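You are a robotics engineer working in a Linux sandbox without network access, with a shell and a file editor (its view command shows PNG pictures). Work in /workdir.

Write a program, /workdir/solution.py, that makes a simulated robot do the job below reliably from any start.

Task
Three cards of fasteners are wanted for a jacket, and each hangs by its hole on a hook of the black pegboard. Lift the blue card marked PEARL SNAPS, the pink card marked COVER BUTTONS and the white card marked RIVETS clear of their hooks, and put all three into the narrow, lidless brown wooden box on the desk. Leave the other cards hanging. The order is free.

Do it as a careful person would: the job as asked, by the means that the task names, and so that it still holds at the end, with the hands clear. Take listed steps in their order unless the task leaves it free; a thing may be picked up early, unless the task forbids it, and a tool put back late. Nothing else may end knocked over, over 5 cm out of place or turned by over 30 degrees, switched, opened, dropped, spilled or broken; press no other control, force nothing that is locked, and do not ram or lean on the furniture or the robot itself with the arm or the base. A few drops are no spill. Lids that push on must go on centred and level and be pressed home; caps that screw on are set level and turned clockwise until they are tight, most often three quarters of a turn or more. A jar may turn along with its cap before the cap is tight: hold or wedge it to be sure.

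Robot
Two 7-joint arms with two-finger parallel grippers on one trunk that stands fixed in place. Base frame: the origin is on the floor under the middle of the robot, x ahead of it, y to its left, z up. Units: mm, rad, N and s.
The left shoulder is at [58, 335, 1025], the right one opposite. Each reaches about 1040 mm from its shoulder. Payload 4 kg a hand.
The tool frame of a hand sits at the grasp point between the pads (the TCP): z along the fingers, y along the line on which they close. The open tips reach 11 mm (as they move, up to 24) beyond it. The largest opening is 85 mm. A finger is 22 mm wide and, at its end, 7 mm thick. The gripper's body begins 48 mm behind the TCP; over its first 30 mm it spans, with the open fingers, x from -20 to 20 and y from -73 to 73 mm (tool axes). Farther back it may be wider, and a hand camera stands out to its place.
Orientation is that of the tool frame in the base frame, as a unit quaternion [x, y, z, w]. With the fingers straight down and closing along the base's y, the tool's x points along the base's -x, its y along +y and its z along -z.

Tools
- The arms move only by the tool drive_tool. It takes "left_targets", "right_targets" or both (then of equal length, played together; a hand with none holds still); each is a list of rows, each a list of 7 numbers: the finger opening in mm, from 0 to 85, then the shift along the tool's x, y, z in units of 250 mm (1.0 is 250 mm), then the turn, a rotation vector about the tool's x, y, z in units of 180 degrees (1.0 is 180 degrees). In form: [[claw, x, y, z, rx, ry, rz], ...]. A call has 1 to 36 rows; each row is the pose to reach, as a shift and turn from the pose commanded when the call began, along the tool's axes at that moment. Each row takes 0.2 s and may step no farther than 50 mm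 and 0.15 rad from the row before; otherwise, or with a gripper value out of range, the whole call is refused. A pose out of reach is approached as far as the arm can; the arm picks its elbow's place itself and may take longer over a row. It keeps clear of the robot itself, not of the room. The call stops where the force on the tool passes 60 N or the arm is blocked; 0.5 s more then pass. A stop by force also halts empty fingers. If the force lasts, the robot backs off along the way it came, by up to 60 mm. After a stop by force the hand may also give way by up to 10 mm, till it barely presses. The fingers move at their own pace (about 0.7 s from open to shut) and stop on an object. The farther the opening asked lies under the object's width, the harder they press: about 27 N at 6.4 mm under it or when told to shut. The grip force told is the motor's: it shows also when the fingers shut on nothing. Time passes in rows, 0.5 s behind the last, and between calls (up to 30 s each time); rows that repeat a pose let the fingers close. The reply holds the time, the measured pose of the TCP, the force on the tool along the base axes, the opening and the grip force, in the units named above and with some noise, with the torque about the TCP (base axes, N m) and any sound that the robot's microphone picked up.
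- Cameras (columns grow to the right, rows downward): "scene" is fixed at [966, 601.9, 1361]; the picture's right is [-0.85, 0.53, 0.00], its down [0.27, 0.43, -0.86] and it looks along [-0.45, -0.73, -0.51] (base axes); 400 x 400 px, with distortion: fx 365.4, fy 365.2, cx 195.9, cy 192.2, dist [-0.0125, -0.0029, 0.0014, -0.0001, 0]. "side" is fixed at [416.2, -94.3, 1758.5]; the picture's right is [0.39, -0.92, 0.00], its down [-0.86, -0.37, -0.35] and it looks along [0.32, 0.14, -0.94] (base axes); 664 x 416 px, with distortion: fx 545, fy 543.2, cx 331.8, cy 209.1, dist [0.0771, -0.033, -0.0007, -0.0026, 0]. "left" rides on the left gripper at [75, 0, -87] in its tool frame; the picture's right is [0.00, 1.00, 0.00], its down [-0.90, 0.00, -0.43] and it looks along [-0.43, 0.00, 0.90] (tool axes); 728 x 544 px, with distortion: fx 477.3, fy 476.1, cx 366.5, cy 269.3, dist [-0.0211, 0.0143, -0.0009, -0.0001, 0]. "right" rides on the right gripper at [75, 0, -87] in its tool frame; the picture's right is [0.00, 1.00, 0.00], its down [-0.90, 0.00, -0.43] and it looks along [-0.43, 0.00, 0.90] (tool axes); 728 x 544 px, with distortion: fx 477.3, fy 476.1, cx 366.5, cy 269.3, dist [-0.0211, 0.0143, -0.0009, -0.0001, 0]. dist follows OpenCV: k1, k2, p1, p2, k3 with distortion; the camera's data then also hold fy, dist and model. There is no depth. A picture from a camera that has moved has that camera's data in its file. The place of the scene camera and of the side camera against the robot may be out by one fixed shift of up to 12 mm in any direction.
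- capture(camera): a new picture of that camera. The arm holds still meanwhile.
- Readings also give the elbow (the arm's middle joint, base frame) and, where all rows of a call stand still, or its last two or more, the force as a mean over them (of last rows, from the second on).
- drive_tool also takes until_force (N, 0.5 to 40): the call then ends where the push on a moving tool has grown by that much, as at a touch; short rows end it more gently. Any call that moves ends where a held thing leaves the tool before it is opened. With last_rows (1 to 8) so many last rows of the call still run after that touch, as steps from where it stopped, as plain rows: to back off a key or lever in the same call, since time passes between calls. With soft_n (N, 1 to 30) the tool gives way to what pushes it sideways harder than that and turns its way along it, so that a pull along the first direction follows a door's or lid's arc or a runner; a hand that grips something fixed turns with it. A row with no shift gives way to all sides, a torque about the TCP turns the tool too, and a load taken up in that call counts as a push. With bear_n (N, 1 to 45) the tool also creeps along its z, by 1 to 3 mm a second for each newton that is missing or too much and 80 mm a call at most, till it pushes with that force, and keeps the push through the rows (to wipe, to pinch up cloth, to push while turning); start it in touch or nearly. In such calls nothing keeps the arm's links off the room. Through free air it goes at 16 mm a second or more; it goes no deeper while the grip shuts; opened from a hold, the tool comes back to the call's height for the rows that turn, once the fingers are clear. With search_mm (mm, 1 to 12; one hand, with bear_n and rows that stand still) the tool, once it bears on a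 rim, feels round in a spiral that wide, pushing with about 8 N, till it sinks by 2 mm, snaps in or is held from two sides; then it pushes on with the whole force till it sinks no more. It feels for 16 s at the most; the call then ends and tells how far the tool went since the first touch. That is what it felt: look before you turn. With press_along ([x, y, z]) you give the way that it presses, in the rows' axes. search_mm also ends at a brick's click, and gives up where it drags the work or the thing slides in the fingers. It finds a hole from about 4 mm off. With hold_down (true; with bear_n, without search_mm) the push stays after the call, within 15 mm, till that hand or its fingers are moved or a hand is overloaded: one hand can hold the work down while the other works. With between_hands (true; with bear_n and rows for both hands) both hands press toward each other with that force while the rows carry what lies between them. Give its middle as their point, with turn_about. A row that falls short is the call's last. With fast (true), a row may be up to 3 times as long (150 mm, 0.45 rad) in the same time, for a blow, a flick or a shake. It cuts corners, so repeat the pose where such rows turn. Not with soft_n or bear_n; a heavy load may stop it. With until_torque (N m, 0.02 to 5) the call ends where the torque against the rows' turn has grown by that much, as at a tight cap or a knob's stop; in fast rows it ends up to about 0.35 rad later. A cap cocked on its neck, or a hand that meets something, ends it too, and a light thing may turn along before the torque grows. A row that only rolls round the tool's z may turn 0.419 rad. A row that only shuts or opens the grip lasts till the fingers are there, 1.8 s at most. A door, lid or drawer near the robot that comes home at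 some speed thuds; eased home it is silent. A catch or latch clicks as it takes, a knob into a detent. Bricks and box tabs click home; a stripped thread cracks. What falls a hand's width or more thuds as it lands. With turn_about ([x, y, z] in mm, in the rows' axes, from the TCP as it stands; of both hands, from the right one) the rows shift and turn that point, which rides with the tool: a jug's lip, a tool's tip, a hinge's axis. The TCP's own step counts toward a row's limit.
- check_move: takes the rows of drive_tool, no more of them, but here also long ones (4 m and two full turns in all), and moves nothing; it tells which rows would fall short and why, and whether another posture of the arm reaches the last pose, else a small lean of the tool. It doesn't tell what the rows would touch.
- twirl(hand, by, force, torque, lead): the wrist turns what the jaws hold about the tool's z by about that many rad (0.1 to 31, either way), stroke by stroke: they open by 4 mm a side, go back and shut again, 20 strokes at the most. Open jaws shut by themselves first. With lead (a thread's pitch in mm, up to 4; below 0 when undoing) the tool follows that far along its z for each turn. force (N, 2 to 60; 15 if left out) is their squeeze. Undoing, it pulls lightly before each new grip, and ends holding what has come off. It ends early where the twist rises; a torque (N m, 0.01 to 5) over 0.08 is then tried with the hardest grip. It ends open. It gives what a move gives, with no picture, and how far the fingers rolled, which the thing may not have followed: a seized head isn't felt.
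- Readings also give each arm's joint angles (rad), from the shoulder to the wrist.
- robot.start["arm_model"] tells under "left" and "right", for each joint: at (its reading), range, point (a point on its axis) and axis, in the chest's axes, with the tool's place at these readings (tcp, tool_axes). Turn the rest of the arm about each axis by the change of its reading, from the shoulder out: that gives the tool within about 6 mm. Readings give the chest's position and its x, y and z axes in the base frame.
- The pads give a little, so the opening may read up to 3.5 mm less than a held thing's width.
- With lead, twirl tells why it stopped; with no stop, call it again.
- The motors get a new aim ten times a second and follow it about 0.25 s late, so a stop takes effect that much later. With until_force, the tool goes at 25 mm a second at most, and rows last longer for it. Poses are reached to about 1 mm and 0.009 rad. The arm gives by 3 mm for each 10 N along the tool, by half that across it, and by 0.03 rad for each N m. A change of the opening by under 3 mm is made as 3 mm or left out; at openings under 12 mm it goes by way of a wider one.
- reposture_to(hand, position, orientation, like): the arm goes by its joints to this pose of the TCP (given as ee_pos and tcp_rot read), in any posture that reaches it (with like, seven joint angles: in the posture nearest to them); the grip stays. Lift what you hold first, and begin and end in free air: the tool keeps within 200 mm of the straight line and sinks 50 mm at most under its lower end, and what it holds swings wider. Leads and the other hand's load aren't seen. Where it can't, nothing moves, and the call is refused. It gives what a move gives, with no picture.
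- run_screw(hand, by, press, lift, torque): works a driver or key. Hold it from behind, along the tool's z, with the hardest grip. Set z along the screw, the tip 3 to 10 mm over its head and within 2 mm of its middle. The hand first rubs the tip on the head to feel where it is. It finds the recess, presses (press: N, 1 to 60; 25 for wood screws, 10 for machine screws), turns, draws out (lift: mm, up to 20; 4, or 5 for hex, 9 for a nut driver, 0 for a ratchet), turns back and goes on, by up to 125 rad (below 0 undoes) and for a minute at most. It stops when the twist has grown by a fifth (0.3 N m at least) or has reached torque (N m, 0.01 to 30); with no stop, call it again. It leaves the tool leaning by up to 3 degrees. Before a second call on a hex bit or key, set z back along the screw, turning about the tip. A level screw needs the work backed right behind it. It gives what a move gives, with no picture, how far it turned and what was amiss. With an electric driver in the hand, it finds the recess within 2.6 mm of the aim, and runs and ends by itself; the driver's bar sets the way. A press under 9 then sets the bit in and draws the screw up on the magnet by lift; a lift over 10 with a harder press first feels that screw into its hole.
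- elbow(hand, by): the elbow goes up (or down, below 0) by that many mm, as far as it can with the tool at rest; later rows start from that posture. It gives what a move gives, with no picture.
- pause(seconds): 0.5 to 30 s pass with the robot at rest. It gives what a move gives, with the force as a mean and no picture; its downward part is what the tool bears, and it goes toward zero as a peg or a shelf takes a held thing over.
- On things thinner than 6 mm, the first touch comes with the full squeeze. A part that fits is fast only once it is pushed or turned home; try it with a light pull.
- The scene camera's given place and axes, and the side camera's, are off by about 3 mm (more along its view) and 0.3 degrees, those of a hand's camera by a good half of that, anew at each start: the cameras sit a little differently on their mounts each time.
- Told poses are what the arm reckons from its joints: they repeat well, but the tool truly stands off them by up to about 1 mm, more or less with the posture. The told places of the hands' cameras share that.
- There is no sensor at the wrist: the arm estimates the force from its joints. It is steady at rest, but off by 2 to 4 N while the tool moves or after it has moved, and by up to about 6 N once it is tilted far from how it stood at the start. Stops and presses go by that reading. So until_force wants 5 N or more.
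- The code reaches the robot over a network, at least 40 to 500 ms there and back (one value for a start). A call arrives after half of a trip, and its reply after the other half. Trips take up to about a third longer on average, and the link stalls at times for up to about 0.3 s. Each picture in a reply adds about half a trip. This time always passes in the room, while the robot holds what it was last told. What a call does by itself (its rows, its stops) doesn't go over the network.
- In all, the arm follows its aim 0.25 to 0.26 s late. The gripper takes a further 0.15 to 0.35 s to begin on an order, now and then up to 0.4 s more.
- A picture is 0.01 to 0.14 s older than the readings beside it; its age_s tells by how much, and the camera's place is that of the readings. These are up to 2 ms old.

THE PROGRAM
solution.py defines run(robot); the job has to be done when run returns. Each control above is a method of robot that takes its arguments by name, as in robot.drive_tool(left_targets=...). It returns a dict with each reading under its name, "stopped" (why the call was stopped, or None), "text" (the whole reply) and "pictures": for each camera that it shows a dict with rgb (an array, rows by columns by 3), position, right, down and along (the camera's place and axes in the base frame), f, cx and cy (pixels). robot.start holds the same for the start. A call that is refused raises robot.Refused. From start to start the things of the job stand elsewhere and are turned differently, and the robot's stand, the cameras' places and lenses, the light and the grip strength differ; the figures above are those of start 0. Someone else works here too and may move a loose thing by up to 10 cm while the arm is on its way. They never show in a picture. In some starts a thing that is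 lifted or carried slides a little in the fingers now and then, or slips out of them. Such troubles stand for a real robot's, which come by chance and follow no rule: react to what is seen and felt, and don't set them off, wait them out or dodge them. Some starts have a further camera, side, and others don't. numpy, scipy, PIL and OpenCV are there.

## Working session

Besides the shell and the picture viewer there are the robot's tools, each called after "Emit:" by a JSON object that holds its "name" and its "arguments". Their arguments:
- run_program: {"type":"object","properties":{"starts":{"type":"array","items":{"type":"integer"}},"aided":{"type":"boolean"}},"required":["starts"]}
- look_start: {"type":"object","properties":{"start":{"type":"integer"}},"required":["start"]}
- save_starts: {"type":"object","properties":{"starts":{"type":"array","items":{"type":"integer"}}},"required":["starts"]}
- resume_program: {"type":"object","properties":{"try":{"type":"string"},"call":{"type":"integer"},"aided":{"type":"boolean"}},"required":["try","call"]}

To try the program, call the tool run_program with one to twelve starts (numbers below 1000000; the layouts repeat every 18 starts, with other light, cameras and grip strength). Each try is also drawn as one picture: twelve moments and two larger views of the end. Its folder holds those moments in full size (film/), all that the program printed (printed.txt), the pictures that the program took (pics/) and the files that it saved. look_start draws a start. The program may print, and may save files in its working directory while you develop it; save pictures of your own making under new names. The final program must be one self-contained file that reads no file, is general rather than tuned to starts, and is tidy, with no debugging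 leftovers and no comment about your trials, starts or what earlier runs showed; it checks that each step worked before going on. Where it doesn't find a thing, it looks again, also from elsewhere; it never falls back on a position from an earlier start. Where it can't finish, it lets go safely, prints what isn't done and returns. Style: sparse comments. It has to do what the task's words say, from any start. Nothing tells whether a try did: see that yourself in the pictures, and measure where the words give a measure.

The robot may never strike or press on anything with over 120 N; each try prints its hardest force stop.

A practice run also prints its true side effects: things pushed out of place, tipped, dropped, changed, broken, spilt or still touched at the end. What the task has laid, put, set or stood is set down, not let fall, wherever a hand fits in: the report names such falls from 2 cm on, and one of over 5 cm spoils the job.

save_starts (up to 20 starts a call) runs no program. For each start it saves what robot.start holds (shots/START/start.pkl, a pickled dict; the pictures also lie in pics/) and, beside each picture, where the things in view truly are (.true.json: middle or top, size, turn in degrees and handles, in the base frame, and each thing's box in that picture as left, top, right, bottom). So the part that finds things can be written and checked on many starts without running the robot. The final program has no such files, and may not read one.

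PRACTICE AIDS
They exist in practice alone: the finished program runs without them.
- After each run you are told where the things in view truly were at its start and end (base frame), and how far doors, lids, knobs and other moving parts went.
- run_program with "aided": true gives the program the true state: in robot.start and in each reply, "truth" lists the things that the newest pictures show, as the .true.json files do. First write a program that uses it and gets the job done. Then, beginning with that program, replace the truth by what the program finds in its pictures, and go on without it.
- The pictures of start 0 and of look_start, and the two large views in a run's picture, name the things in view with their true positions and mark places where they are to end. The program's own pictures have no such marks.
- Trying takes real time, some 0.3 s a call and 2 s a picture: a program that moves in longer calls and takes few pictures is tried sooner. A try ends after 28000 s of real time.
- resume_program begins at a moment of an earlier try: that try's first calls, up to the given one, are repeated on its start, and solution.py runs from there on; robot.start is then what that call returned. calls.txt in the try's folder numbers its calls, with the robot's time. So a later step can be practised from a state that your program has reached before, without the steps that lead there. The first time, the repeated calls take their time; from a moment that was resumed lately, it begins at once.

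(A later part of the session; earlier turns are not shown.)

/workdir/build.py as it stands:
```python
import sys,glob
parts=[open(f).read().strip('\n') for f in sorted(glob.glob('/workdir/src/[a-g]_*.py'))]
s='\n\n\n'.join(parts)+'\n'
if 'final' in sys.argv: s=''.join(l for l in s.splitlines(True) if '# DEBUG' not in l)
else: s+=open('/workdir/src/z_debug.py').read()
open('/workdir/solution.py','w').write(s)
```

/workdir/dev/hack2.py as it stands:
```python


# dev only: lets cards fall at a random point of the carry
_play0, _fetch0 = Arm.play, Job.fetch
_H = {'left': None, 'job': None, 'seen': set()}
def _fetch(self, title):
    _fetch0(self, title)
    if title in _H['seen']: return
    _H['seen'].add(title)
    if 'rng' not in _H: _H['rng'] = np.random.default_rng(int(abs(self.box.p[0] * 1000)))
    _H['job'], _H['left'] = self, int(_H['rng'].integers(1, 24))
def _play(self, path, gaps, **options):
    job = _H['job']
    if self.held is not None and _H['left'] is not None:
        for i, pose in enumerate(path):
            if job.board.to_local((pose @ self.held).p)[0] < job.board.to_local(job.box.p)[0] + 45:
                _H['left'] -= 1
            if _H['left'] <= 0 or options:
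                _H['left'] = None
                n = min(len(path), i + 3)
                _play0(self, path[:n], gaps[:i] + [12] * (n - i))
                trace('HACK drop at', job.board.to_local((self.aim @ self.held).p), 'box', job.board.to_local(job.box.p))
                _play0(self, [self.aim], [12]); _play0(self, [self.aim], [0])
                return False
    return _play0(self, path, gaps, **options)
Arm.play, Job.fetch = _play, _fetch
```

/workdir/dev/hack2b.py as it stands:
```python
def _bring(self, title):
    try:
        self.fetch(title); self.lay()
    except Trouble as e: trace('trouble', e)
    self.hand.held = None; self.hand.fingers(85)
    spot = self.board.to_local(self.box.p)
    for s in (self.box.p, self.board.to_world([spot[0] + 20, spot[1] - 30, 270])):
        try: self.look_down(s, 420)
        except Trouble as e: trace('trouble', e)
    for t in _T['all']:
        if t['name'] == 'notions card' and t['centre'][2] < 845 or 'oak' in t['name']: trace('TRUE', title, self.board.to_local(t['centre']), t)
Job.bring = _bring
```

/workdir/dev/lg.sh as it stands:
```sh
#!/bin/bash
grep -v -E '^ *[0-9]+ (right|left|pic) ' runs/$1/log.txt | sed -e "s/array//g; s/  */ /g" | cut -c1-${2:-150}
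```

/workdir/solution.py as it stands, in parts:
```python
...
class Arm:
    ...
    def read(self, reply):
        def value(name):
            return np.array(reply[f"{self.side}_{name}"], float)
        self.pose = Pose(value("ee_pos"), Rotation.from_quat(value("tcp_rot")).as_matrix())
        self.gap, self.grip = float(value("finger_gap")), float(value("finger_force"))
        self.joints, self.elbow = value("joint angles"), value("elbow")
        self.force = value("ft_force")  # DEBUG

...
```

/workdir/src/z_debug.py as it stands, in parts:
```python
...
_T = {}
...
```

Emit:
{"name": "run_program", "arguments": {"starts": [500,501,502,504,505,507], "aided": true}}

```text
start 500: the program crashed; ended at 7 s after 5 calls; force stops 0; side effects: none; picture: runs/023_start500/film.png
truly, at the start (base frame, mm): notions card middle [678.0, -395.0, 1011.0], turned -135.0 degrees; carved oak box middle [721.0, -57.0, 793.0], turned -72.0 degrees; notions card middle [771.0, -290.0, 1011.0], turned -135.0 degrees; notions card middle [864.0, -185.0, 1012.0], turned -135.0 degrees; notions card middle [381.0, -692.0, 1011.0], turned -135.0 degrees; notions card middle [474.0, -587.0, 1011.0], turned -135.0 degrees; sewing box lid middle [516.0, 219.0, 872.0], turned to -0.0 degrees (shut 0.0, open 100.0); sewing machine handwheel middle [629.0, 247.0, 950.0], turned to 0.0 degrees (shut 0.0, open 360.0); paint bottle middle [552.0, -503.0, 1189.0], turned -124.0 degrees; sunflower sewing box middle [516.0, 219.0, 810.0], turned 135.0 degrees; notions card middle [375.0, -686.0, 851.0], turned -135.0 degrees; notions card middle [567.0, -482.0, 1012.0], turned -135.0 degrees; notions card middle [468.0, -581.0, 852.0], turned -135.0 degrees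; paint bottle middle [584.0, -471.0, 1195.0], turned -131.0 degrees; paint bottle middle [616.0, -439.0, 1187.0], turned -125.0 degrees; sewing machine stitch dial middle [621.0, 362.0, 860.0], turned to 0.0 degrees (shut 0.0, open 120.0)
truly, at the end (base frame, mm): notions card middle [678.0, -395.0, 1011.0], turned -135.0 degrees; carved oak box middle [721.0, -57.0, 793.0], turned -72.0 degrees; notions card middle [771.0, -290.0, 1011.0], turned -135.0 degrees; notions card middle [864.0, -185.0, 1012.0], turned -135.0 degrees; notions card middle [381.0, -692.0, 1011.0], turned -135.0 degrees; notions card middle [474.0, -587.0, 1011.0], turned -135.0 degrees; sewing machine handwheel middle [629.0, 247.0, 950.0], turned to 0.0 degrees (shut 0.0, open 360.0); paint bottle middle [552.0, -503.0, 1189.0], turned -124.0 degrees; notions card middle [375.0, -686.0, 851.0], turned -135.0 degrees; notions card middle [567.0, -482.0, 1012.0], turned -135.0 degrees; notions card middle [468.0, -581.0, 852.0], turned -135.0 degrees; paint bottle middle [584.0, -471.0, 1195.0], turned -131.0 degrees; sewing box lid middle [516.0, 219.0, 872.0], turned to -0.0 degrees (shut 0.0, open 100.0); paint bottle middle [616.0, -439.0, 1187.0], turned -125.0 degrees; sewing machine middle [774.0, 392.0, 898.0], turned -135.0 degrees; notions card middle [579.0, -494.0, 851.0], turned -135.0 degrees
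truly, parts that move: sewing box lid turns from 0 (shut) to 100 (open) degrees: -0 at the start, -0 to -0 on the way, -0 at the end; sewing machine handwheel turns from 0 (shut) to 360 (open) degrees: 0 at the start, 0 to 0 on the way, 0 at the end; sewing machine stitch dial turns from 0 (shut) to 120 (open) degrees: 0 at the start, 0 to 0 on the way, 0 at the end
Traceback (most recent call last):
  File "solution.py", line 1148, in run
    job.work()
    ~~~~~~~~^^
  File "solution.py", line 1140, in work
    self.survey()
    ~~~~~~~~~~~^^
  File "solution.py", line 867, in survey
    view = self.look(watcher)
  File "solution.py", line 814, in look
    note_truth(self, reply)  # DEBUG
    ~~~~~~~~~~^^^^^^^^^^^^^
  File "solution.py", line 1164, in note_truth
    import json; json.dump({'t': reply['t'], 'cam': list(reply['pictures']), 'truth': _T['all']}, open('truth.jsonl', 'a'), default=lambda o: np.asarray(o).tolist()); open('truth.jsonl', 'a').write('\n')
                                 ~~~~~^^^^^
KeyError: 't'

start 501: the program crashed; ended at 7 s after 5 calls; force stops 0; side effects: none; picture: runs/023_start501/film.png
truly, at the start (base frame, mm): notions card middle [642.0, -360.0, 1011.0], turned -135.0 degrees; carved oak box middle [746.0, -42.0, 793.0], turned -176.0 degrees; notions card middle [736.0, -255.0, 1011.0], turned -135.0 degrees; notions card middle [829.0, -150.0, 1012.0], turned -135.0 degrees; notions card middle [345.0, -657.0, 1011.0], turned -135.0 degrees; notions card middle [439.0, -552.0, 1011.0], turned -135.0 degrees; notions card middle [340.0, -651.0, 851.0], turned -135.0 degrees; notions card middle [433.0, -546.0, 852.0], turned -135.0 degrees; sewing machine handwheel middle [594.0, 282.0, 950.0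], turned to 0.0 degrees (shut 0.0, open 360.0); paint bottle middle [517.0, -467.0, 1189.0], turned -124.0 degrees; sewing box lid middle [481.0, 255.0, 872.0], turned to -0.0 degrees (shut 0.0, open 100.0); notions card middle [532.0, -447.0, 1012.0], turned -135.0 degrees; paint bottle middle [549.0, -436.0, 1195.0], turned -131.0 degrees; sunflower sewing box middle [481.0, 255.0, 810.0], turned 135.0 degrees; notions card middle [543.0, -459.0, 851.0], turned -135.0 degrees; paint bottle middle [581.0, -404.0, 1187.0], turned -125.0 degrees
truly, at the end (base frame, mm): notions card middle [642.0, -360.0, 1011.0], turned -135.0 degrees; carved oak box middle [746.0, -42.0, 793.0], turned -176.0 degrees; notions card middle [736.0, -255.0, 1011.0], turned -135.0 degrees; notions card middle [829.0, -150.0, 1012.0], turned -135.0 degrees; notions card middle [345.0, -657.0, 1011.0], turned -135.0 degrees; notions card middle [439.0, -552.0, 1011.0], turned -135.0 degrees; notions card middle [340.0, -651.0, 851.0], turned -135.0 degrees; sewing machine handwheel middle [594.0, 282.0, 950.0], turned to 0.0 degrees (shut 0.0, open 360.0); notions card middle [433.0, -546.0, 852.0], turned -135.0 degrees; paint bottle middle [517.0, -467.0, 1189.0], turned -124.0 degrees; notions card middle [532.0, -447.0, 1012.0], turned -135.0 degrees; paint bottle middle [549.0, -436.0, 1195.0], turned -131.0 degrees; sewing box lid middle [481.0, 255.0, 872.0], turned to -0.0 degrees (shut 0.0, open 100.0); notions card middle [543.0, -459.0, 851.0], turned -135.0 degrees; paint bottle middle [581.0, -404.0, 1187.0], turned -125.0 degrees; sewing machine middle [739.0, 428.0, 898.0], turned -135.0 degrees
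truly, parts that move: sewing machine handwheel turns from 0 (shut) to 360 (open) degrees: 0 at the start, 0 to 0 on the way, 0 at the end; sewing box lid turns from 0 (shut) to 100 (open) degrees: -0 at the start, -0 to -0 on the way, -0 at the end; sewing machine stitch dial turns from 0 (shut) to 120 (open) degrees: 0 at the start, 0 to 0 on the way, 0 at the end
Traceback (most recent call last):
  File "solution.py", line 1148, in run
    job.work()
    ~~~~~~~~^^
  File "solution.py", line 1140, in work
    self.survey()
    ~~~~~~~~~~~^^
  File "solution.py", line 867, in survey
    view = self.look(watcher)
  File "solution.py", line 814, in look
    note_truth(self, reply)  # DEBUG
    ~~~~~~~~~~^^^^^^^^^^^^^
  File "solution.py", line 1164, in note_truth
    import json; json.dump({'t': reply['t'], 'cam': list(reply['pictures']), 'truth': _T['all']}, open('truth.jsonl', 'a'), default=lambda o: np.asarray(o).tolist()); open('truth.jsonl', 'a').write('\n')
                                 ~~~~~^^^^^
KeyError: 't'

start 502: the program crashed; ended at 7 s after 5 calls; force stops 0; side effects: none; picture: runs/023_start502/film.png
truly, at the start (base frame, mm): notions card middle [678.0, -324.0, 1011.0], turned -135.0 degrees; carved oak box middle [764.0, -10.0, 793.0], turned -19.0 degrees; notions card middle [771.0, -220.0, 1011.0], turned -135.0 degrees; notions card middle [864.0, -115.0, 1012.0], turned -135.0 degrees; notions card middle [381.0, -621.0, 1011.0], turned -135.0 degrees; notions card middle [474.0, -517.0, 1011.0], turned -135.0 degrees; notions card middle [375.0, -616.0, 851.0], turned -135.0 degrees; sewing box lid middle [516.0, 290.0, 872.0], turned to -0.0 degrees (shut 0.0, open 100.0); paint bottle middle [552.0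, -432.0, 1189.0], turned -124.0 degrees; sewing machine handwheel middle [629.0, 318.0, 950.0], turned to 0.0 degrees (shut 0.0, open 360.0); notions card middle [468.0, -511.0, 852.0], turned -135.0 degrees; notions card middle [567.0, -412.0, 1012.0], turned -135.0 degrees; paint bottle middle [584.0, -400.0, 1195.0], turned -131.0 degrees; sunflower sewing box middle [516.0, 290.0, 810.0], turned 135.0 degrees; paint bottle middle [616.0, -368.0, 1187.0], turned -125.0 degrees; notions card middle [579.0, -423.0, 851.0], turned -135.0 degrees
truly, at the end (base frame, mm): notions card middle [678.0, -324.0, 1011.0], turned -135.0 degrees; carved oak box middle [764.0, -10.0, 793.0], turned -19.0 degrees; notions card middle [771.0, -220.0, 1011.0], turned -135.0 degrees; notions card middle [864.0, -115.0, 1012.0], turned -135.0 degrees; notions card middle [381.0, -621.0, 1011.0], turned -135.0 degrees; notions card middle [474.0, -517.0, 1011.0], turned -135.0 degrees; sewing machine handwheel middle [629.0, 318.0, 950.0], turned to 0.0 degrees (shut 0.0, open 360.0); notions card middle [375.0, -616.0, 851.0], turned -135.0 degrees; paint bottle middle [552.0, -432.0, 1189.0], turned -124.0 degrees; notions card middle [468.0, -511.0, 852.0], turned -135.0 degrees; notions card middle [567.0, -412.0, 1012.0], turned -135.0 degrees; sewing box lid middle [516.0, 290.0, 872.0], turned to -0.0 degrees (shut 0.0, open 100.0); paint bottle middle [584.0, -400.0, 1195.0], turned -131.0 degrees; paint bottle middle [616.0, -368.0, 1187.0], turned -125.0 degrees; sewing machine middle [774.0, 463.0, 898.0], turned -135.0 degrees; notions card middle [579.0, -423.0, 851.0], turned -135.0 degrees
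truly, parts that move: sewing box lid turns from 0 (shut) to 100 (open) degrees: -0 at the start, -0 to -0 on the way, -0 at the end; sewing machine handwheel turns from 0 (shut) to 360 (open) degrees: 0 at the start, 0 to 0 on the way, 0 at the end; sewing machine stitch dial turns from 0 (shut) to 120 (open) degrees: 0 at the start, 0 to 0 on the way, 0 at the end
Traceback (most recent call last):
  File "solution.py", line 1148, in run
    job.work()
    ~~~~~~~~^^
  File "solution.py", line 1140, in work
    self.survey()
    ~~~~~~~~~~~^^
  File "solution.py", line 867, in survey
    view = self.look(watcher)
  File "solution.py", line 814, in look
    note_truth(self, reply)  # DEBUG
    ~~~~~~~~~~^^^^^^^^^^^^^
  File "solution.py", line 1164, in note_truth
    import json; json.dump({'t': reply['t'], 'cam': list(reply['pictures']), 'truth': _T['all']}, open('truth.jsonl', 'a'), default=lambda o: np.asarray(o).tolist()); open('truth.jsonl', 'a').write('\n')
                                 ~~~~~^^^^^
KeyError: 't'

start 504: the program crashed; ended at 7 s after 5 calls; force stops 0; side effects: none; picture: runs/023_start504/film.png
truly, at the start (base frame, mm): notions card middle [678.0, -324.0, 1011.0], turned -135.0 degrees; carved oak box middle [737.0, 78.0, 793.0], turned -41.0 degrees; notions card middle [771.0, -220.0, 1011.0], turned -135.0 degrees; notions card middle [864.0, -115.0, 1012.0], turned -135.0 degrees; notions card middle [381.0, -621.0, 1011.0], turned -135.0 degrees; notions card middle [474.0, -517.0, 1011.0], turned -135.0 degrees; paint bottle middle [552.0, -432.0, 1189.0], turned -124.0 degrees; notions card middle [375.0, -616.0, 851.0], turned -135.0 degrees; sewing box lid middle [516.0, 290.0, 872.0], turned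 to -0.0 degrees (shut 0.0, open 100.0); notions card middle [567.0, -412.0, 1012.0], turned -135.0 degrees; sewing machine handwheel middle [629.0, 318.0, 950.0], turned to 0.0 degrees (shut 0.0, open 360.0); notions card middle [468.0, -511.0, 852.0], turned -135.0 degrees; paint bottle middle [584.0, -400.0, 1195.0], turned -131.0 degrees; paint bottle middle [616.0, -368.0, 1187.0], turned -125.0 degrees; sunflower sewing box middle [516.0, 290.0, 810.0], turned 135.0 degrees; notions card middle [579.0, -423.0, 851.0], turned -135.0 degrees
truly, at the end (base frame, mm): notions card middle [678.0, -324.0, 1011.0], turned -135.0 degrees; carved oak box middle [737.0, 78.0, 793.0], turned -41.0 degrees; notions card middle [771.0, -220.0, 1011.0], turned -135.0 degrees; notions card middle [864.0, -115.0, 1012.0], turned -135.0 degrees; notions card middle [381.0, -621.0, 1011.0], turned -135.0 degrees; notions card middle [474.0, -517.0, 1011.0], turned -135.0 degrees; sewing machine handwheel middle [629.0, 318.0, 950.0], turned to 0.0 degrees (shut 0.0, open 360.0); paint bottle middle [552.0, -432.0, 1189.0], turned -124.0 degrees; notions card middle [375.0, -616.0, 851.0], turned -135.0 degrees; notions card middle [567.0, -412.0, 1012.0], turned -135.0 degrees; notions card middle [468.0, -511.0, 852.0], turned -135.0 degrees; paint bottle middle [584.0, -400.0, 1195.0], turned -131.0 degrees; sewing box lid middle [516.0, 290.0, 872.0], turned to -0.0 degrees (shut 0.0, open 100.0); paint bottle middle [616.0, -368.0, 1187.0], turned -125.0 degrees; notions card middle [579.0, -423.0, 851.0], turned -135.0 degrees; sewing machine middle [774.0, 463.0, 898.0], turned -135.0 degrees
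truly, parts that move: sewing box lid turns from 0 (shut) to 100 (open) degrees: -0 at the start, -0 to -0 on the way, -0 at the end; sewing machine handwheel turns from 0 (shut) to 360 (open) degrees: 0 at the start, 0 to 0 on the way, 0 at the end; sewing machine stitch dial turns from 0 (shut) to 120 (open) degrees: 0 at the start, 0 to 0 on the way, 0 at the end
Traceback (most recent call last):
  File "solution.py", line 1148, in run
    job.work()
    ~~~~~~~~^^
  File "solution.py", line 1140, in work
    self.survey()
    ~~~~~~~~~~~^^
  File "solution.py", line 867, in survey
    view = self.look(watcher)
  File "solution.py", line 814, in look
    note_truth(self, reply)  # DEBUG
    ~~~~~~~~~~^^^^^^^^^^^^^
  File "solution.py", line 1164, in note_truth
    import json; json.dump({'t': reply['t'], 'cam': list(reply['pictures']), 'truth': _T['all']}, open('truth.jsonl', 'a'), default=lambda o: np.asarray(o).tolist()); open('truth.jsonl', 'a').write('\n')
                                 ~~~~~^^^^^
KeyError: 't'

start 505: the program crashed; ended at 7 s after 5 calls; force stops 0; side effects: none; picture: runs/023_start505/film.png
truly, at the start (base frame, mm): notions card middle [642.0, -360.0, 1011.0], turned -135.0 degrees; carved oak box middle [733.0, -74.0, 793.0], turned -76.0 degrees; notions card middle [736.0, -255.0, 1011.0], turned -135.0 degrees; notions card middle [829.0, -150.0, 1012.0], turned -135.0 degrees; notions card middle [345.0, -657.0, 1011.0], turned -135.0 degrees; notions card middle [439.0, -552.0, 1011.0], turned -135.0 degrees; notions card middle [340.0, -651.0, 851.0], turned -135.0 degrees; notions card middle [433.0, -546.0, 852.0], turned -135.0 degrees; sewing machine handwheel middle [594.0, 282.0, 950.0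], turned to 0.0 degrees (shut 0.0, open 360.0); sewing box lid middle [481.0, 255.0, 872.0], turned to -0.0 degrees (shut 0.0, open 100.0); notions card middle [532.0, -447.0, 1012.0], turned -135.0 degrees; paint bottle middle [517.0, -467.0, 1189.0], turned -124.0 degrees; paint bottle middle [549.0, -436.0, 1195.0], turned -131.0 degrees; sunflower sewing box middle [481.0, 255.0, 810.0], turned 135.0 degrees; notions card middle [543.0, -459.0, 851.0], turned -135.0 degrees; paint bottle middle [581.0, -404.0, 1187.0], turned -125.0 degrees
truly, at the end (base frame, mm): notions card middle [642.0, -360.0, 1011.0], turned -135.0 degrees; carved oak box middle [733.0, -74.0, 793.0], turned -76.0 degrees; notions card middle [736.0, -255.0, 1011.0], turned -135.0 degrees; notions card middle [829.0, -150.0, 1012.0], turned -135.0 degrees; notions card middle [345.0, -657.0, 1011.0], turned -135.0 degrees; notions card middle [439.0, -552.0, 1011.0], turned -135.0 degrees; notions card middle [340.0, -651.0, 851.0], turned -135.0 degrees; sewing machine handwheel middle [594.0, 282.0, 950.0], turned to 0.0 degrees (shut 0.0, open 360.0); notions card middle [433.0, -546.0, 852.0], turned -135.0 degrees; notions card middle [532.0, -447.0, 1012.0], turned -135.0 degrees; paint bottle middle [517.0, -467.0, 1189.0], turned -124.0 degrees; sewing box lid middle [481.0, 255.0, 872.0], turned to -0.0 degrees (shut 0.0, open 100.0); paint bottle middle [549.0, -436.0, 1195.0], turned -131.0 degrees; notions card middle [543.0, -459.0, 851.0], turned -135.0 degrees; sewing machine middle [739.0, 428.0, 898.0], turned -135.0 degrees; paint bottle middle [581.0, -404.0, 1187.0], turned -125.0 degrees
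truly, parts that move: sewing machine handwheel turns from 0 (shut) to 360 (open) degrees: 0 at the start, 0 to 0 on the way, 0 at the end; sewing box lid turns from 0 (shut) to 100 (open) degrees: -0 at the start, -0 to -0 on the way, -0 at the end; sewing machine stitch dial turns from 0 (shut) to 120 (open) degrees: 0 at the start, 0 to 0 on the way, 0 at the end
Traceback (most recent call last):
  File "solution.py", line 1148, in run
    job.work()
    ~~~~~~~~^^
  File "solution.py", line 1140, in work
    self.survey()
    ~~~~~~~~~~~^^
  File "solution.py", line 867, in survey
    view = self.look(watcher)
  File "solution.py", line 814, in look
    note_truth(self, reply)  # DEBUG
    ~~~~~~~~~~^^^^^^^^^^^^^
  File "solution.py", line 1164, in note_truth
    import json; json.dump({'t': reply['t'], 'cam': list(reply['pictures']), 'truth': _T['all']}, open('truth.jsonl', 'a'), default=lambda o: np.asarray(o).tolist()); open('truth.jsonl', 'a').write('\n')
                                 ~~~~~^^^^^
KeyError: 't'

start 507: the program crashed; ended at 8 s after 5 calls; force stops 0; side effects: none; picture: runs/023_start507/film.png
truly, at the start (base frame, mm): notions card middle [678.0, -395.0, 1011.0], turned -135.0 degrees; carved oak box middle [720.0, -50.0, 793.0], turned -43.0 degrees; notions card middle [771.0, -290.0, 1011.0], turned -135.0 degrees; notions card middle [864.0, -185.0, 1012.0], turned -135.0 degrees; notions card middle [381.0, -692.0, 1011.0], turned -135.0 degrees; notions card middle [474.0, -587.0, 1011.0], turned -135.0 degrees; sewing box lid middle [516.0, 219.0, 872.0], turned to -0.0 degrees (shut 0.0, open 100.0); sewing machine handwheel middle [629.0, 247.0, 950.0], turned to 0.0 degrees (shut 0.0, open 360.0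); notions card middle [375.0, -686.0, 851.0], turned -135.0 degrees; paint bottle middle [552.0, -503.0, 1189.0], turned -124.0 degrees; notions card middle [468.0, -581.0, 852.0], turned -135.0 degrees; notions card middle [567.0, -482.0, 1012.0], turned -135.0 degrees; sunflower sewing box middle [516.0, 219.0, 810.0], turned 135.0 degrees; paint bottle middle [584.0, -471.0, 1195.0], turned -131.0 degrees; paint bottle middle [616.0, -439.0, 1187.0], turned -125.0 degrees; sewing machine stitch dial middle [621.0, 362.0, 860.0], turned to 0.0 degrees (shut 0.0, open 120.0)
truly, at the end (base frame, mm): notions card middle [678.0, -395.0, 1011.0], turned -135.0 degrees; carved oak box middle [720.0, -50.0, 793.0], turned -43.0 degrees; notions card middle [771.0, -290.0, 1011.0], turned -135.0 degrees; notions card middle [864.0, -185.0, 1012.0], turned -135.0 degrees; notions card middle [381.0, -692.0, 1011.0], turned -135.0 degrees; notions card middle [474.0, -587.0, 1011.0], turned -135.0 degrees; sewing machine handwheel middle [629.0, 247.0, 950.0], turned to 0.0 degrees (shut 0.0, open 360.0); notions card middle [375.0, -686.0, 851.0], turned -135.0 degrees; paint bottle middle [552.0, -503.0, 1189.0], turned -124.0 degrees; notions card middle [468.0, -581.0, 852.0], turned -135.0 degrees; notions card middle [567.0, -482.0, 1012.0], turned -135.0 degrees; paint bottle middle [584.0, -471.0, 1195.0], turned -131.0 degrees; sewing box lid middle [516.0, 219.0, 872.0], turned to -0.0 degrees (shut 0.0, open 100.0); paint bottle middle [616.0, -439.0, 1187.0], turned -125.0 degrees; sewing machine middle [774.0, 392.0, 898.0], turned -135.0 degrees; notions card middle [579.0, -494.0, 851.0], turned -135.0 degrees
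truly, parts that move: sewing box lid turns from 0 (shut) to 100 (open) degrees: -0 at the start, -0 to -0 on the way, -0 at the end; sewing machine handwheel turns from 0 (shut) to 360 (open) degrees: 0 at the start, 0 to 0 on the way, 0 at the end; sewing machine stitch dial turns from 0 (shut) to 120 (open) degrees: 0 at the start, 0 to 0 on the way, 0 at the end
Traceback (most recent call last):
  File "solution.py", line 1148, in run
    job.work()
    ~~~~~~~~^^
  File "solution.py", line 1140, in work
    self.survey()
    ~~~~~~~~~~~^^
  File "solution.py", line 867, in survey
    view = self.look(watcher)
  File "solution.py", line 814, in look
    note_truth(self, reply)  # DEBUG
    ~~~~~~~~~~^^^^^^^^^^^^^
  File "solution.py", line 1164, in note_truth
    import json; json.dump({'t': reply['t'], 'cam': list(reply['pictures']), 'truth': _T['all']}, open('truth.jsonl', 'a'), default=lambda o: np.asarray(o).tolist()); open('truth.jsonl', 'a').write('\n')
                                 ~~~~~^^^^^
KeyError: 't'
```

```bash
cd /workdir && python3 - <<'EOF'
s=open('/workdir/src/z_debug.py').read()
import re
i=s.index("    import json; json.dump"); j=s.index("\n",i)
s=s[:i]+"    import json; print(json.dumps({'cam': list(reply['pictures']), 'truth': _T['all']}, default=lambda o: np.asarray(o).tolist()), file=open('truth.jsonl', 'a'))"+s[j:]
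open('/workdir/src/z_debug.py','w').write(s)
EOF
python3 build.py && cat dev/hack2.py dev/hack2b.py >> solution.py && python3 -c "import ast;ast.parse(open('solution.py').read())" && tail -62 solution.py | head -20
```

```text
    _T.pop('card', None)
    _T['cards'] = []
    _T['all'] = reply.get('truth', [])
    import json; print(json.dumps({'cam': list(reply['pictures']), 'truth': _T['all']}, default=lambda o: np.asarray(o).tolist()), file=open('truth.jsonl', 'a'))
    for t in reply.get('truth', []):
        if t['name'] == 'carved oak box':
            b = Pose(np.array(t['centre']) + [0, 0, .5], turn(UP, t['yaw']))
            if 'box' in _T and box_moved(b, _T['box']) > 2: trace('   TRUE BOX MOVED', _T['box'].p, b.p, box_moved(b, _T['box']))
            _T['box'] = b
        if t['name'] == 'notions card':
            _T['cards'].append(np.array(t['centre']))
    trace('pic', list(reply['pictures']), list(reply) if 'k' not in _T else ''); _T['k'] = 1
def box_error(job, p):
    if 'box' not in _T: return ''
    b = _T['box']
    return 'err', np.array([*b.to_local(p.p)[:2], np.degrees(np.arcsin(p.R[:, 0] @ b.R[:, 1] * np.sign(p.R[:, 0] @ b.R[:, 0])))])
def card_error(job, card, plane):
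    if not _T['cards']: return ''
    c = min(_T['cards'], key=lambda c: np.linalg.norm(c - card.p))
    return 'err', (card.p - c) @ job.board.R
```

Emit:
{"name": "run_program", "arguments": {"starts": [500], "aided": true}}

```text
start 500: the program ran to its end; ended at 163 s after 109 calls; force stops 0; side effects: notions was dropped, not set down; picture: runs/024_start500/film.png
truly, at the start (base frame, mm): notions card middle [678.0, -395.0, 1011.0], turned -135.0 degrees; carved oak box middle [721.0, -57.0, 793.0], turned -72.0 degrees; notions card middle [771.0, -290.0, 1011.0], turned -135.0 degrees; notions card middle [864.0, -185.0, 1012.0], turned -135.0 degrees; notions card middle [381.0, -692.0, 1011.0], turned -135.0 degrees; notions card middle [474.0, -587.0, 1011.0], turned -135.0 degrees; sewing box lid middle [516.0, 219.0, 872.0], turned to -0.0 degrees (shut 0.0, open 100.0); sewing machine handwheel middle [629.0, 247.0, 950.0], turned to 0.0 degrees (shut 0.0, open 360.0); paint bottle middle [552.0, -503.0, 1189.0], turned -124.0 degrees; sunflower sewing box middle [516.0, 219.0, 810.0], turned 135.0 degrees; notions card middle [375.0, -686.0, 851.0], turned -135.0 degrees; notions card middle [567.0, -482.0, 1012.0], turned -135.0 degrees; notions card middle [468.0, -581.0, 852.0], turned -135.0 degrees; paint bottle middle [584.0, -471.0, 1195.0], turned -131.0 degrees; paint bottle middle [616.0, -439.0, 1187.0], turned -125.0 degrees; sewing machine stitch dial middle [621.0, 362.0, 860.0], turned to 0.0 degrees (shut 0.0, open 120.0)
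truly, at the end (base frame, mm): notions card middle [691.0, -38.0, 818.0], turned 80.0 degrees; carved oak box middle [721.0, -57.0, 793.0], turned -72.0 degrees; notions card middle [760.0, -132.0, 828.0], turned -47.0 degrees; notions card middle [738.0, -103.0, 831.0], turned -33.0 degrees; sewing machine handwheel middle [629.0, 247.0, 950.0], turned to 0.0 degrees (shut 0.0, open 360.0); paint bottle middle [771.0, -284.0, 1183.0], turned -139.0 degrees; paint bottle middle [740.0, -315.0, 1186.0], turned -143.0 degrees; paint bottle middle [803.0, -252.0, 1183.0], turned -122.0 degrees; paint bottle middle [708.0, -347.0, 1186.0], turned -131.0 degrees; paint bottle middle [676.0, -379.0, 1179.0], turned -118.0 degrees; paint bottle middle [835.0, -220.0, 1183.0], turned -154.0 degrees; sewing box lid middle [516.0, 219.0, 872.0], turned to -0.0 degrees (shut 0.0, open 100.0); paint bottle middle [616.0, -439.0, 1187.0], turned -125.0 degrees; sewing machine middle [774.0, 392.0, 898.0], turned -135.0 degrees; notions card middle [567.0, -482.0, 1012.0], turned -135.0 degrees; paint bottle middle [584.0, -471.0, 1195.0], turned -131.0 degrees
truly, parts that move: sewing box lid turns from 0 (shut) to 100 (open) degrees: -0 at the start, -0 to -0 on the way, -0 at the end; sewing machine handwheel turns from 0 (shut) to 360 (open) degrees: 0 at the start, 0 to 0 on the way, 0 at the end; sewing machine stitch dial turns from 0 (shut) to 120 (open) degrees: 0 at the start, 0 to 0 on the way, 0 at the end
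Not in the box: PEARL SNAPS, COVER BUTTONS, RIVETS
```

```bash
cd /workdir && dev/lg.sh 024_start500 330 | grep -E 'HACK|TRUE|trouble'; ls runs/024_start500/pics/*.png | xargs -n1 basename | tr '\n' ' '
```

```text
 10 HACK drop at [-274.44 -30.66 199.75] box [-266.41 -266.32 237.72]
 10 trouble the hand did not get where it should
 11 TRUE PEARL SNAPS [-263.39 -240.82 268.74] {'name': 'notions card', 'centre': [691.0, -38.0, 819.0], 'size': [75.0, 3.0, 130.0], 'yaw': 80.0, 'tilt': 57, 'foot_top_z': [768.0, 869.0]}
 11 TRUE PEARL SNAPS [-270.9 -266.82 234.03] {'name': 'carved oak box', 'centre': [721.0, -57.0, 793.0], 'size': [190.0, 85.0, 67.0], 'yaw': -72.0, 'tilt': 0, 'foot_top_z': [760.0, 827.0]}
 14 HACK drop at [ -94.04 -110.92 215.64] box [-125.09 -266.81 239.69]
 14 trouble the hand did not get where it should
 15 TRUE COVER BUTTONS [-121.86 -241.31 270.69] {'name': 'notions card', 'centre': [691.0, -38.0, 819.0], 'size': [75.0, 3.0, 130.0], 'yaw': 80.0, 'tilt': 57, 'foot_top_z': [768.0, 869.0]}
 15 TRUE COVER BUTTONS [-129.6 -267.31 236.04] {'name': 'carved oak box', 'centre': [721.0, -57.0, 793.0], 'size': [190.0, 85.0, 67.0], 'yaw': -72.0, 'tilt': 0, 'foot_top_z': [760.0, 827.0]}
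 15 TRUE COVER BUTTONS [-104.08 -232.31 156.86] {'name': 'notions card', 'centre': [759.0, -131.0, 828.0], 'size': [75.0, 3.0, 130.0], 'yaw': -48.0, 'tilt': 90, 'foot_top_z': [827.0, 830.0]}
 22 HACK drop at [ 15.38 66.59 250.36] box [ 16.45 -267.23 239.63]
 22 trouble the wooden box was not found
 22 TRUE RIVETS [ 19.9 -242.73 270.61] {'name': 'notions card', 'centre': [691.0, -38.0, 818.0], 'size': [75.0, 3.0, 130.0], 'yaw': 80.0, 'tilt': 57, 'foot_top_z': [768.0, 869.0]}
 22 TRUE RIVETS [ 11.91 -267.73 236.01] {'name': 'carved oak box', 'centre': [721.0, -57.0, 793.0], 'size': [190.0, 85.0, 67.0], 'yaw': -72.0, 'tilt': 0, 'foot_top_z': [760.0, 827.0]}
 22 TRUE RIVETS [ 36.87 -232.73 155.24] {'name': 'notions card', 'centre': [760.0, -132.0, 828.0], 'size': [75.0, 3.0, 130.0], 'yaw': -47.0, 'tilt': 90, 'foot_top_z': [827.0, 830.0]}
 22 TRUE RIVETS [ 32.14 -229.73 191.34] {'name': 'notions card', 'centre': [738.0, -103.0, 831.0], 'size': [75.0, 3.0, 130.0], 'yaw': -33.0, 'tilt': 90, 'foot_top_z': [830.0, 833.0]}
000_left.png 000_right.png 000_scene.png 000_side.png 006_left.png 014_left.png 015_right.png 022_right.png 024_right.png 037_left.png 047_left.png 048_right.png 051_left.png 052_right.png 058_right.png 060_right.png 072_left.png 082_left.png 083_right.png 085_left.png 086_right.png 093_right.png 096_right.png 106_left.png 111_left.png 112_right.png 114_left.png 115_right.png 119_left.png 120_right.png 128_left.png 129_right.png 131_left.png 132_right.png 
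```

Emit:
{"name": "run_program", "arguments": {"starts": [501,502,505,506,511,514], "aided": true}}

```text
start 501: the program ran to its end; ended at 168 s after 103 calls; force stops 0; side effects: none; picture: runs/025_start501/film.png
truly, at the start (base frame, mm): notions card middle [642.0, -360.0, 1011.0], turned -135.0 degrees; carved oak box middle [746.0, -42.0, 793.0], turned -176.0 degrees; notions card middle [736.0, -255.0, 1011.0], turned -135.0 degrees; notions card middle [829.0, -150.0, 1012.0], turned -135.0 degrees; notions card middle [345.0, -657.0, 1011.0], turned -135.0 degrees; notions card middle [439.0, -552.0, 1011.0], turned -135.0 degrees; notions card middle [340.0, -651.0, 851.0], turned -135.0 degrees; notions card middle [433.0, -546.0, 852.0], turned -135.0 degrees; sewing machine handwheel middle [594.0, 282.0, 950.0], turned to 0.0 degrees (shut 0.0, open 360.0); paint bottle middle [517.0, -467.0, 1189.0], turned -124.0 degrees; sewing box lid middle [481.0, 255.0, 872.0], turned to -0.0 degrees (shut 0.0, open 100.0); notions card middle [532.0, -447.0, 1012.0], turned -135.0 degrees; paint bottle middle [549.0, -436.0, 1195.0], turned -131.0 degrees; sunflower sewing box middle [481.0, 255.0, 810.0], turned 135.0 degrees; notions card middle [543.0, -459.0, 851.0], turned -135.0 degrees; paint bottle middle [581.0, -404.0, 1187.0], turned -125.0 degrees
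truly, at the end (base frame, mm): notions card middle [738.0, 55.0, 795.0], turned 2.0 degrees; carved oak box middle [746.0, -42.0, 793.0], turned -176.0 degrees; notions card middle [768.0, -58.0, 801.0], turned -86.0 degrees; notions card middle [742.0, -54.0, 800.0], turned -86.0 degrees; sewing machine handwheel middle [594.0, 282.0, 950.0], turned to 0.0 degrees (shut 0.0, open 360.0); paint bottle middle [736.0, -248.0, 1183.0], turned -139.0 degrees; paint bottle middle [768.0, -216.0, 1183.0], turned -122.0 degrees; paint bottle middle [704.0, -280.0, 1186.0], turned -143.0 degrees; paint bottle middle [800.0, -185.0, 1183.0], turned -154.0 degrees; paint bottle middle [672.0, -312.0, 1186.0], turned -131.0 degrees; paint bottle middle [641.0, -344.0, 1179.0], turned -118.0 degrees; sewing box lid middle [481.0, 255.0, 872.0], turned to -0.0 degrees (shut 0.0, open 100.0); sewing machine middle [739.0, 428.0, 898.0], turned -135.0 degrees; paint bottle middle [581.0, -404.0, 1187.0], turned -125.0 degrees; notions card middle [939.0, -63.0, 1011.0], turned -135.0 degrees; notions card middle [532.0, -447.0, 1012.0], turned -135.0 degrees
truly, parts that move: sewing machine handwheel turns from 0 (shut) to 360 (open) degrees: 0 at the start, 0 to 0 on the way, 0 at the end; sewing box lid turns from 0 (shut) to 100 (open) degrees: -0 at the start, -0 to -0 on the way, -0 at the end; sewing machine stitch dial turns from 0 (shut) to 120 (open) degrees: 0 at the start, 0 to 0 on the way, 0 at the end
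Not in the box: PEARL SNAPS, COVER BUTTONS, RIVETS

start 502: the program ran to its end; ended at 169 s after 105 calls; force stops 0; side effects: notions was dropped, not set down; picture: runs/025_start502/film.png
truly, at the start (base frame, mm): notions card middle [678.0, -324.0, 1011.0], turned -135.0 degrees; carved oak box middle [764.0, -10.0, 793.0], turned -19.0 degrees; notions card middle [771.0, -220.0, 1011.0], turned -135.0 degrees; notions card middle [864.0, -115.0, 1012.0], turned -135.0 degrees; notions card middle [381.0, -621.0, 1011.0], turned -135.0 degrees; notions card middle [474.0, -517.0, 1011.0], turned -135.0 degrees; notions card middle [375.0, -616.0, 851.0], turned -135.0 degrees; sewing box lid middle [516.0, 290.0, 872.0], turned to -0.0 degrees (shut 0.0, open 100.0); paint bottle middle [552.0, -432.0, 1189.0], turned -124.0 degrees; sewing machine handwheel middle [629.0, 318.0, 950.0], turned to 0.0 degrees (shut 0.0, open 360.0); notions card middle [468.0, -511.0, 852.0], turned -135.0 degrees; notions card middle [567.0, -412.0, 1012.0], turned -135.0 degrees; paint bottle middle [584.0, -400.0, 1195.0], turned -131.0 degrees; sunflower sewing box middle [516.0, 290.0, 810.0], turned 135.0 degrees; paint bottle middle [616.0, -368.0, 1187.0], turned -125.0 degrees; notions card middle [579.0, -423.0, 851.0], turned -135.0 degrees
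truly, at the end (base frame, mm): notions card middle [827.0, -43.0, 828.0], turned -26.0 degrees; carved oak box middle [764.0, -10.0, 793.0], turned -19.0 degrees; notions card middle [620.0, 50.0, 761.0], turned -44.0 degrees; notions card middle [662.0, 106.0, 764.0], turned -60.0 degrees; sewing machine handwheel middle [629.0, 318.0, 950.0], turned to 0.0 degrees (shut 0.0, open 360.0); paint bottle middle [771.0, -213.0, 1183.0], turned -139.0 degrees; paint bottle middle [740.0, -245.0, 1186.0], turned -143.0 degrees; paint bottle middle [803.0, -181.0, 1183.0], turned -122.0 degrees; paint bottle middle [708.0, -276.0, 1186.0], turned -131.0 degrees; paint bottle middle [835.0, -149.0, 1183.0], turned -154.0 degrees; paint bottle middle [676.0, -308.0, 1179.0], turned -118.0 degrees; sewing box lid middle [516.0, 290.0, 872.0], turned to -0.0 degrees (shut 0.0, open 100.0); paint bottle middle [616.0, -368.0, 1187.0], turned -125.0 degrees; notions card middle [567.0, -412.0, 1012.0], turned -135.0 degrees; sewing machine middle [774.0, 463.0, 898.0], turned -135.0 degrees; paint bottle middle [584.0, -400.0, 1195.0], turned -131.0 degrees
truly, parts that move: sewing box lid turns from 0 (shut) to 100 (open) degrees: -0 at the start, -0 to -0 on the way, -0 at the end; sewing machine handwheel turns from 0 (shut) to 360 (open) degrees: 0 at the start, 0 to 0 on the way, 0 at the end; sewing machine stitch dial turns from 0 (shut) to 120 (open) degrees: 0 at the start, 0 to 0 on the way, 0 at the end
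Not in the box: PEARL SNAPS, COVER BUTTONS, RIVETS

start 505: the program ran to its end; ended at 166 s after 103 calls; force stops 0; side effects: notions was dropped, not set down; notions was dropped, not set down; notions was dropped, not set down; picture: runs/025_start505/film.png
truly, at the start (base frame, mm): notions card middle [642.0, -360.0, 1011.0], turned -135.0 degrees; carved oak box middle [733.0, -74.0, 793.0], turned -76.0 degrees; notions card middle [736.0, -255.0, 1011.0], turned -135.0 degrees; notions card middle [829.0, -150.0, 1012.0], turned -135.0 degrees; notions card middle [345.0, -657.0, 1011.0], turned -135.0 degrees; notions card middle [439.0, -552.0, 1011.0], turned -135.0 degrees; notions card middle [340.0, -651.0, 851.0], turned -135.0 degrees; notions card middle [433.0, -546.0, 852.0], turned -135.0 degrees; sewing machine handwheel middle [594.0, 282.0, 950.0], turned to 0.0 degrees (shut 0.0, open 360.0); sewing box lid middle [481.0, 255.0, 872.0], turned to -0.0 degrees (shut 0.0, open 100.0); notions card middle [532.0, -447.0, 1012.0], turned -135.0 degrees; paint bottle middle [517.0, -467.0, 1189.0], turned -124.0 degrees; paint bottle middle [549.0, -436.0, 1195.0], turned -131.0 degrees; sunflower sewing box middle [481.0, 255.0, 810.0], turned 135.0 degrees; notions card middle [543.0, -459.0, 851.0], turned -135.0 degrees; paint bottle middle [581.0, -404.0, 1187.0], turned -125.0 degrees
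truly, at the end (base frame, mm): notions card middle [850.0, -65.0, 761.0], turned 59.0 degrees; carved oak box middle [733.0, -74.0, 793.0], turned -76.0 degrees; notions card middle [871.0, -43.0, 764.0], turned 130.0 degrees; notions card middle [752.0, -96.0, 819.0], turned 54.0 degrees; sewing machine handwheel middle [594.0, 282.0, 950.0], turned to 0.0 degrees (shut 0.0, open 360.0); paint bottle middle [736.0, -248.0, 1183.0], turned -139.0 degrees; paint bottle middle [704.0, -280.0, 1186.0], turned -143.0 degrees; paint bottle middle [672.0, -312.0, 1186.0], turned -131.0 degrees; paint bottle middle [768.0, -216.0, 1183.0], turned -122.0 degrees; paint bottle middle [641.0, -344.0, 1179.0], turned -118.0 degrees; paint bottle middle [800.0, -185.0, 1183.0], turned -154.0 degrees; sewing box lid middle [481.0, 255.0, 872.0], turned to -0.0 degrees (shut 0.0, open 100.0); paint bottle middle [581.0, -404.0, 1187.0], turned -125.0 degrees; sewing machine middle [739.0, 428.0, 898.0], turned -135.0 degrees; notions card middle [532.0, -447.0, 1012.0], turned -135.0 degrees; paint bottle middle [549.0, -436.0, 1195.0], turned -131.0 degrees
truly, parts that move: sewing machine handwheel turns from 0 (shut) to 360 (open) degrees: 0 at the start, 0 to 0 on the way, 0 at the end; sewing box lid turns from 0 (shut) to 100 (open) degrees: -0 at the start, -0 to -0 on the way, -0 at the end; sewing machine stitch dial turns from 0 (shut) to 120 (open) degrees: 0 at the start, 0 to 0 on the way, 0 at the end
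Not in the box: PEARL SNAPS, COVER BUTTONS, RIVETS

start 506: the program ran to its end; ended at 156 s after 107 calls; force stops 0; side effects: notions was dropped, not set down; picture: runs/025_start506/film.png
truly, at the start (base frame, mm): notions card middle [713.0, -360.0, 1011.0], turned -135.0 degrees; carved oak box middle [826.0, -74.0, 793.0], turned 49.0 degrees; notions card middle [806.0, -255.0, 1011.0], turned -135.0 degrees; notions card middle [900.0, -150.0, 1012.0], turned -135.0 degrees; notions card middle [416.0, -657.0, 1011.0], turned -135.0 degrees; notions card middle [510.0, -552.0, 1011.0], turned -135.0 degrees; notions card middle [411.0, -651.0, 851.0], turned -135.0 degrees; sewing box lid middle [552.0, 255.0, 872.0], turned to -0.0 degrees (shut 0.0, open 100.0); sewing machine handwheel middle [664.0, 282.0, 950.0], turned to 0.0 degrees (shut 0.0, open 360.0); paint bottle middle [588.0, -467.0, 1189.0], turned -124.0 degrees; notions card middle [504.0, -546.0, 852.0], turned -135.0 degrees; notions card middle [603.0, -447.0, 1012.0], turned -135.0 degrees; sunflower sewing box middle [552.0, 255.0, 810.0], turned 135.0 degrees; paint bottle middle [619.0, -436.0, 1195.0], turned -131.0 degrees; paint bottle middle [651.0, -404.0, 1187.0], turned -125.0 degrees; notions card middle [614.0, -459.0, 851.0], turned -135.0 degrees
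truly, at the end (base frame, mm): notions card middle [774.0, 51.0, 761.0], turned 52.0 degrees; carved oak box middle [826.0, -74.0, 793.0], turned 49.0 degrees; notions card middle [837.0, -61.0, 785.0], turned -41.0 degrees; notions card middle [833.0, -66.0, 789.0], turned -41.0 degrees; sewing machine handwheel middle [664.0, 282.0, 950.0], turned to 0.0 degrees (shut 0.0, open 360.0); paint bottle middle [807.0, -248.0, 1183.0], turned -139.0 degrees; paint bottle middle [775.0, -280.0, 1186.0], turned -143.0 degrees; paint bottle middle [839.0, -216.0, 1183.0], turned -122.0 degrees; paint bottle middle [743.0, -312.0, 1186.0], turned -131.0 degrees; paint bottle middle [870.0, -185.0, 1183.0], turned -154.0 degrees; paint bottle middle [711.0, -344.0, 1179.0], turned -118.0 degrees; sewing box lid middle [552.0, 255.0, 872.0], turned to -0.0 degrees (shut 0.0, open 100.0); paint bottle middle [651.0, -404.0, 1187.0], turned -125.0 degrees; notions card middle [603.0, -447.0, 1012.0], turned -135.0 degrees; sewing machine middle [810.0, 428.0, 898.0], turned -135.0 degrees; paint bottle middle [619.0, -436.0, 1195.0], turned -131.0 degrees
truly, parts that move: sewing box lid turns from 0 (shut) to 100 (open) degrees: -0 at the start, -0 to -0 on the way, -0 at the end; sewing machine handwheel turns from 0 (shut) to 360 (open) degrees: 0 at the start, 0 to 0 on the way, 0 at the end; sewing machine stitch dial turns from 0 (shut) to 120 (open) degrees: 0 at the start, 0 to 0 on the way, 0 at the end
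Not in the box: PEARL SNAPS, COVER BUTTONS, RIVETS

start 511: the program ran to its end; ended at 133 s after 91 calls; force stops 0; side effects: notions was dropped, not set down; picture: runs/025_start511/film.png
truly, at the start (base frame, mm): notions card middle [607.0, -324.0, 1011.0], turned -135.0 degrees; carved oak box middle [729.0, -39.0, 793.0], turned 83.0 degrees; notions card middle [700.0, -220.0, 1011.0], turned -135.0 degrees; notions card middle [794.0, -115.0, 1012.0], turned -135.0 degrees; sewing box lid middle [445.0, 290.0, 872.0], turned to -0.0 degrees (shut 0.0, open 100.0); sewing machine handwheel middle [558.0, 318.0, 950.0], turned to 0.0 degrees (shut 0.0, open 360.0); notions card middle [310.0, -621.0, 1011.0], turned -135.0 degrees; paint bottle middle [482.0, -432.0, 1189.0], turned -124.0 degrees; notions card middle [403.0, -517.0, 1011.0], turned -135.0 degrees; paint bottle middle [513.0, -400.0, 1195.0], turned -131.0 degrees; sunflower sewing box middle [445.0, 290.0, 810.0], turned 135.0 degrees; paint bottle middle [545.0, -368.0, 1187.0], turned -125.0 degrees; notions card middle [497.0, -412.0, 1012.0], turned -135.0 degrees; notions card middle [304.0, -616.0, 851.0], turned -135.0 degrees; sewing machine power switch middle [535.0, 433.0, 790.0], slid to 0.0 (shut 0.0, open 20.0); notions card middle [398.0, -511.0, 852.0], turned -135.0 degrees
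truly, at the end (base frame, mm): notions card middle [607.0, -324.0, 1011.0], turned -135.0 degrees; carved oak box middle [729.0, -39.0, 793.0], turned 83.0 degrees; notions card middle [752.0, -26.0, 817.0], turned -60.0 degrees; notions card middle [642.0, 39.0, 761.0], turned 2.0 degrees; sewing machine handwheel middle [558.0, 318.0, 950.0], turned to 0.0 degrees (shut 0.0, open 360.0); paint bottle middle [701.0, -213.0, 1183.0], turned -139.0 degrees; paint bottle middle [669.0, -245.0, 1186.0], turned -143.0 degrees; paint bottle middle [733.0, -181.0, 1183.0], turned -122.0 degrees; paint bottle middle [637.0, -276.0, 1186.0], turned -131.0 degrees; paint bottle middle [764.0, -149.0, 1183.0], turned -154.0 degrees; paint bottle middle [605.0, -308.0, 1179.0], turned -118.0 degrees; sewing box lid middle [445.0, 290.0, 872.0], turned to -0.0 degrees (shut 0.0, open 100.0); sewing machine middle [704.0, 463.0, 898.0], turned -135.0 degrees; paint bottle middle [545.0, -368.0, 1187.0], turned -125.0 degrees; notions card middle [497.0, -412.0, 1012.0], turned -135.0 degrees; paint bottle middle [513.0, -400.0, 1195.0], turned -131.0 degrees
truly, parts that move: sewing box lid turns from 0 (shut) to 100 (open) degrees: -0 at the start, -0 to -0 on the way, -0 at the end; sewing machine handwheel turns from 0 (shut) to 360 (open) degrees: 0 at the start, 0 to 0 on the way, 0 at the end; sewing machine power switch slides from 0 (shut) to 20 (open) mm: 0 at the start, 0 to 0 on the way, 0 at the end
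Not in the box: PEARL SNAPS, COVER BUTTONS, RIVETS

start 514: the program ran to its end; ended at 213 s after 107 calls; force stops 0; side effects: notions was dropped, not set down; notions was dropped, not set down; picture: runs/025_start514/film.png
truly, at the start (base frame, mm): notions card middle [642.0, -360.0, 1011.0], turned -135.0 degrees; carved oak box middle [788.0, -125.0, 793.0], turned 45.0 degrees; notions card middle [736.0, -255.0, 1011.0], turned -135.0 degrees; notions card middle [829.0, -150.0, 1012.0], turned -135.0 degrees; notions card middle [345.0, -657.0, 1011.0], turned -135.0 degrees; notions card middle [439.0, -552.0, 1011.0], turned -135.0 degrees; notions card middle [340.0, -651.0, 851.0], turned -135.0 degrees; paint bottle middle [517.0, -467.0, 1189.0], turned -124.0 degrees; sewing machine handwheel middle [594.0, 282.0, 950.0], turned to 0.0 degrees (shut 0.0, open 360.0); notions card middle [433.0, -546.0, 852.0], turned -135.0 degrees; sewing box lid middle [481.0, 255.0, 872.0], turned to -0.0 degrees (shut 0.0, open 100.0); notions card middle [532.0, -447.0, 1012.0], turned -135.0 degrees; paint bottle middle [549.0, -436.0, 1195.0], turned -131.0 degrees; sunflower sewing box middle [481.0, 255.0, 810.0], turned 135.0 degrees; paint bottle middle [581.0, -404.0, 1187.0], turned -125.0 degrees; notions card middle [543.0, -459.0, 851.0], turned -135.0 degrees
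truly, at the end (base frame, mm): notions card middle [712.0, -14.0, 761.0], turned -2.0 degrees; carved oak box middle [788.0, -125.0, 793.0], turned 45.0 degrees; notions card middle [714.0, 70.0, 766.0], turned 169.0 degrees; notions card middle [800.0, -114.0, 785.0], turned -45.0 degrees; sewing machine handwheel middle [594.0, 282.0, 950.0], turned to 0.0 degrees (shut 0.0, open 360.0); paint bottle middle [736.0, -248.0, 1183.0], turned -139.0 degrees; paint bottle middle [704.0, -280.0, 1186.0], turned -143.0 degrees; paint bottle middle [768.0, -216.0, 1183.0], turned -122.0 degrees; paint bottle middle [672.0, -312.0, 1186.0], turned -131.0 degrees; paint bottle middle [641.0, -344.0, 1179.0], turned -118.0 degrees; paint bottle middle [800.0, -185.0, 1183.0], turned -154.0 degrees; sewing box lid middle [481.0, 255.0, 872.0], turned to -0.0 degrees (shut 0.0, open 100.0); paint bottle middle [581.0, -404.0, 1187.0], turned -125.0 degrees; sewing machine middle [739.0, 428.0, 898.0], turned -135.0 degrees; notions card middle [532.0, -447.0, 1012.0], turned -135.0 degrees; paint bottle middle [549.0, -436.0, 1195.0], turned -131.0 degrees
truly, parts that move: sewing machine handwheel turns from 0 (shut) to 360 (open) degrees: 0 at the start, 0 to 0 on the way, 0 at the end; sewing box lid turns from 0 (shut) to 100 (open) degrees: -0 at the start, -0 to -0 on the way, -0 at the end; sewing machine stitch dial turns from 0 (shut) to 120 (open) degrees: 0 at the start, 0 to 0 on the way, 0 at the end
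Not in the box: PEARL SNAPS, COVER BUTTONS, RIVETS
```

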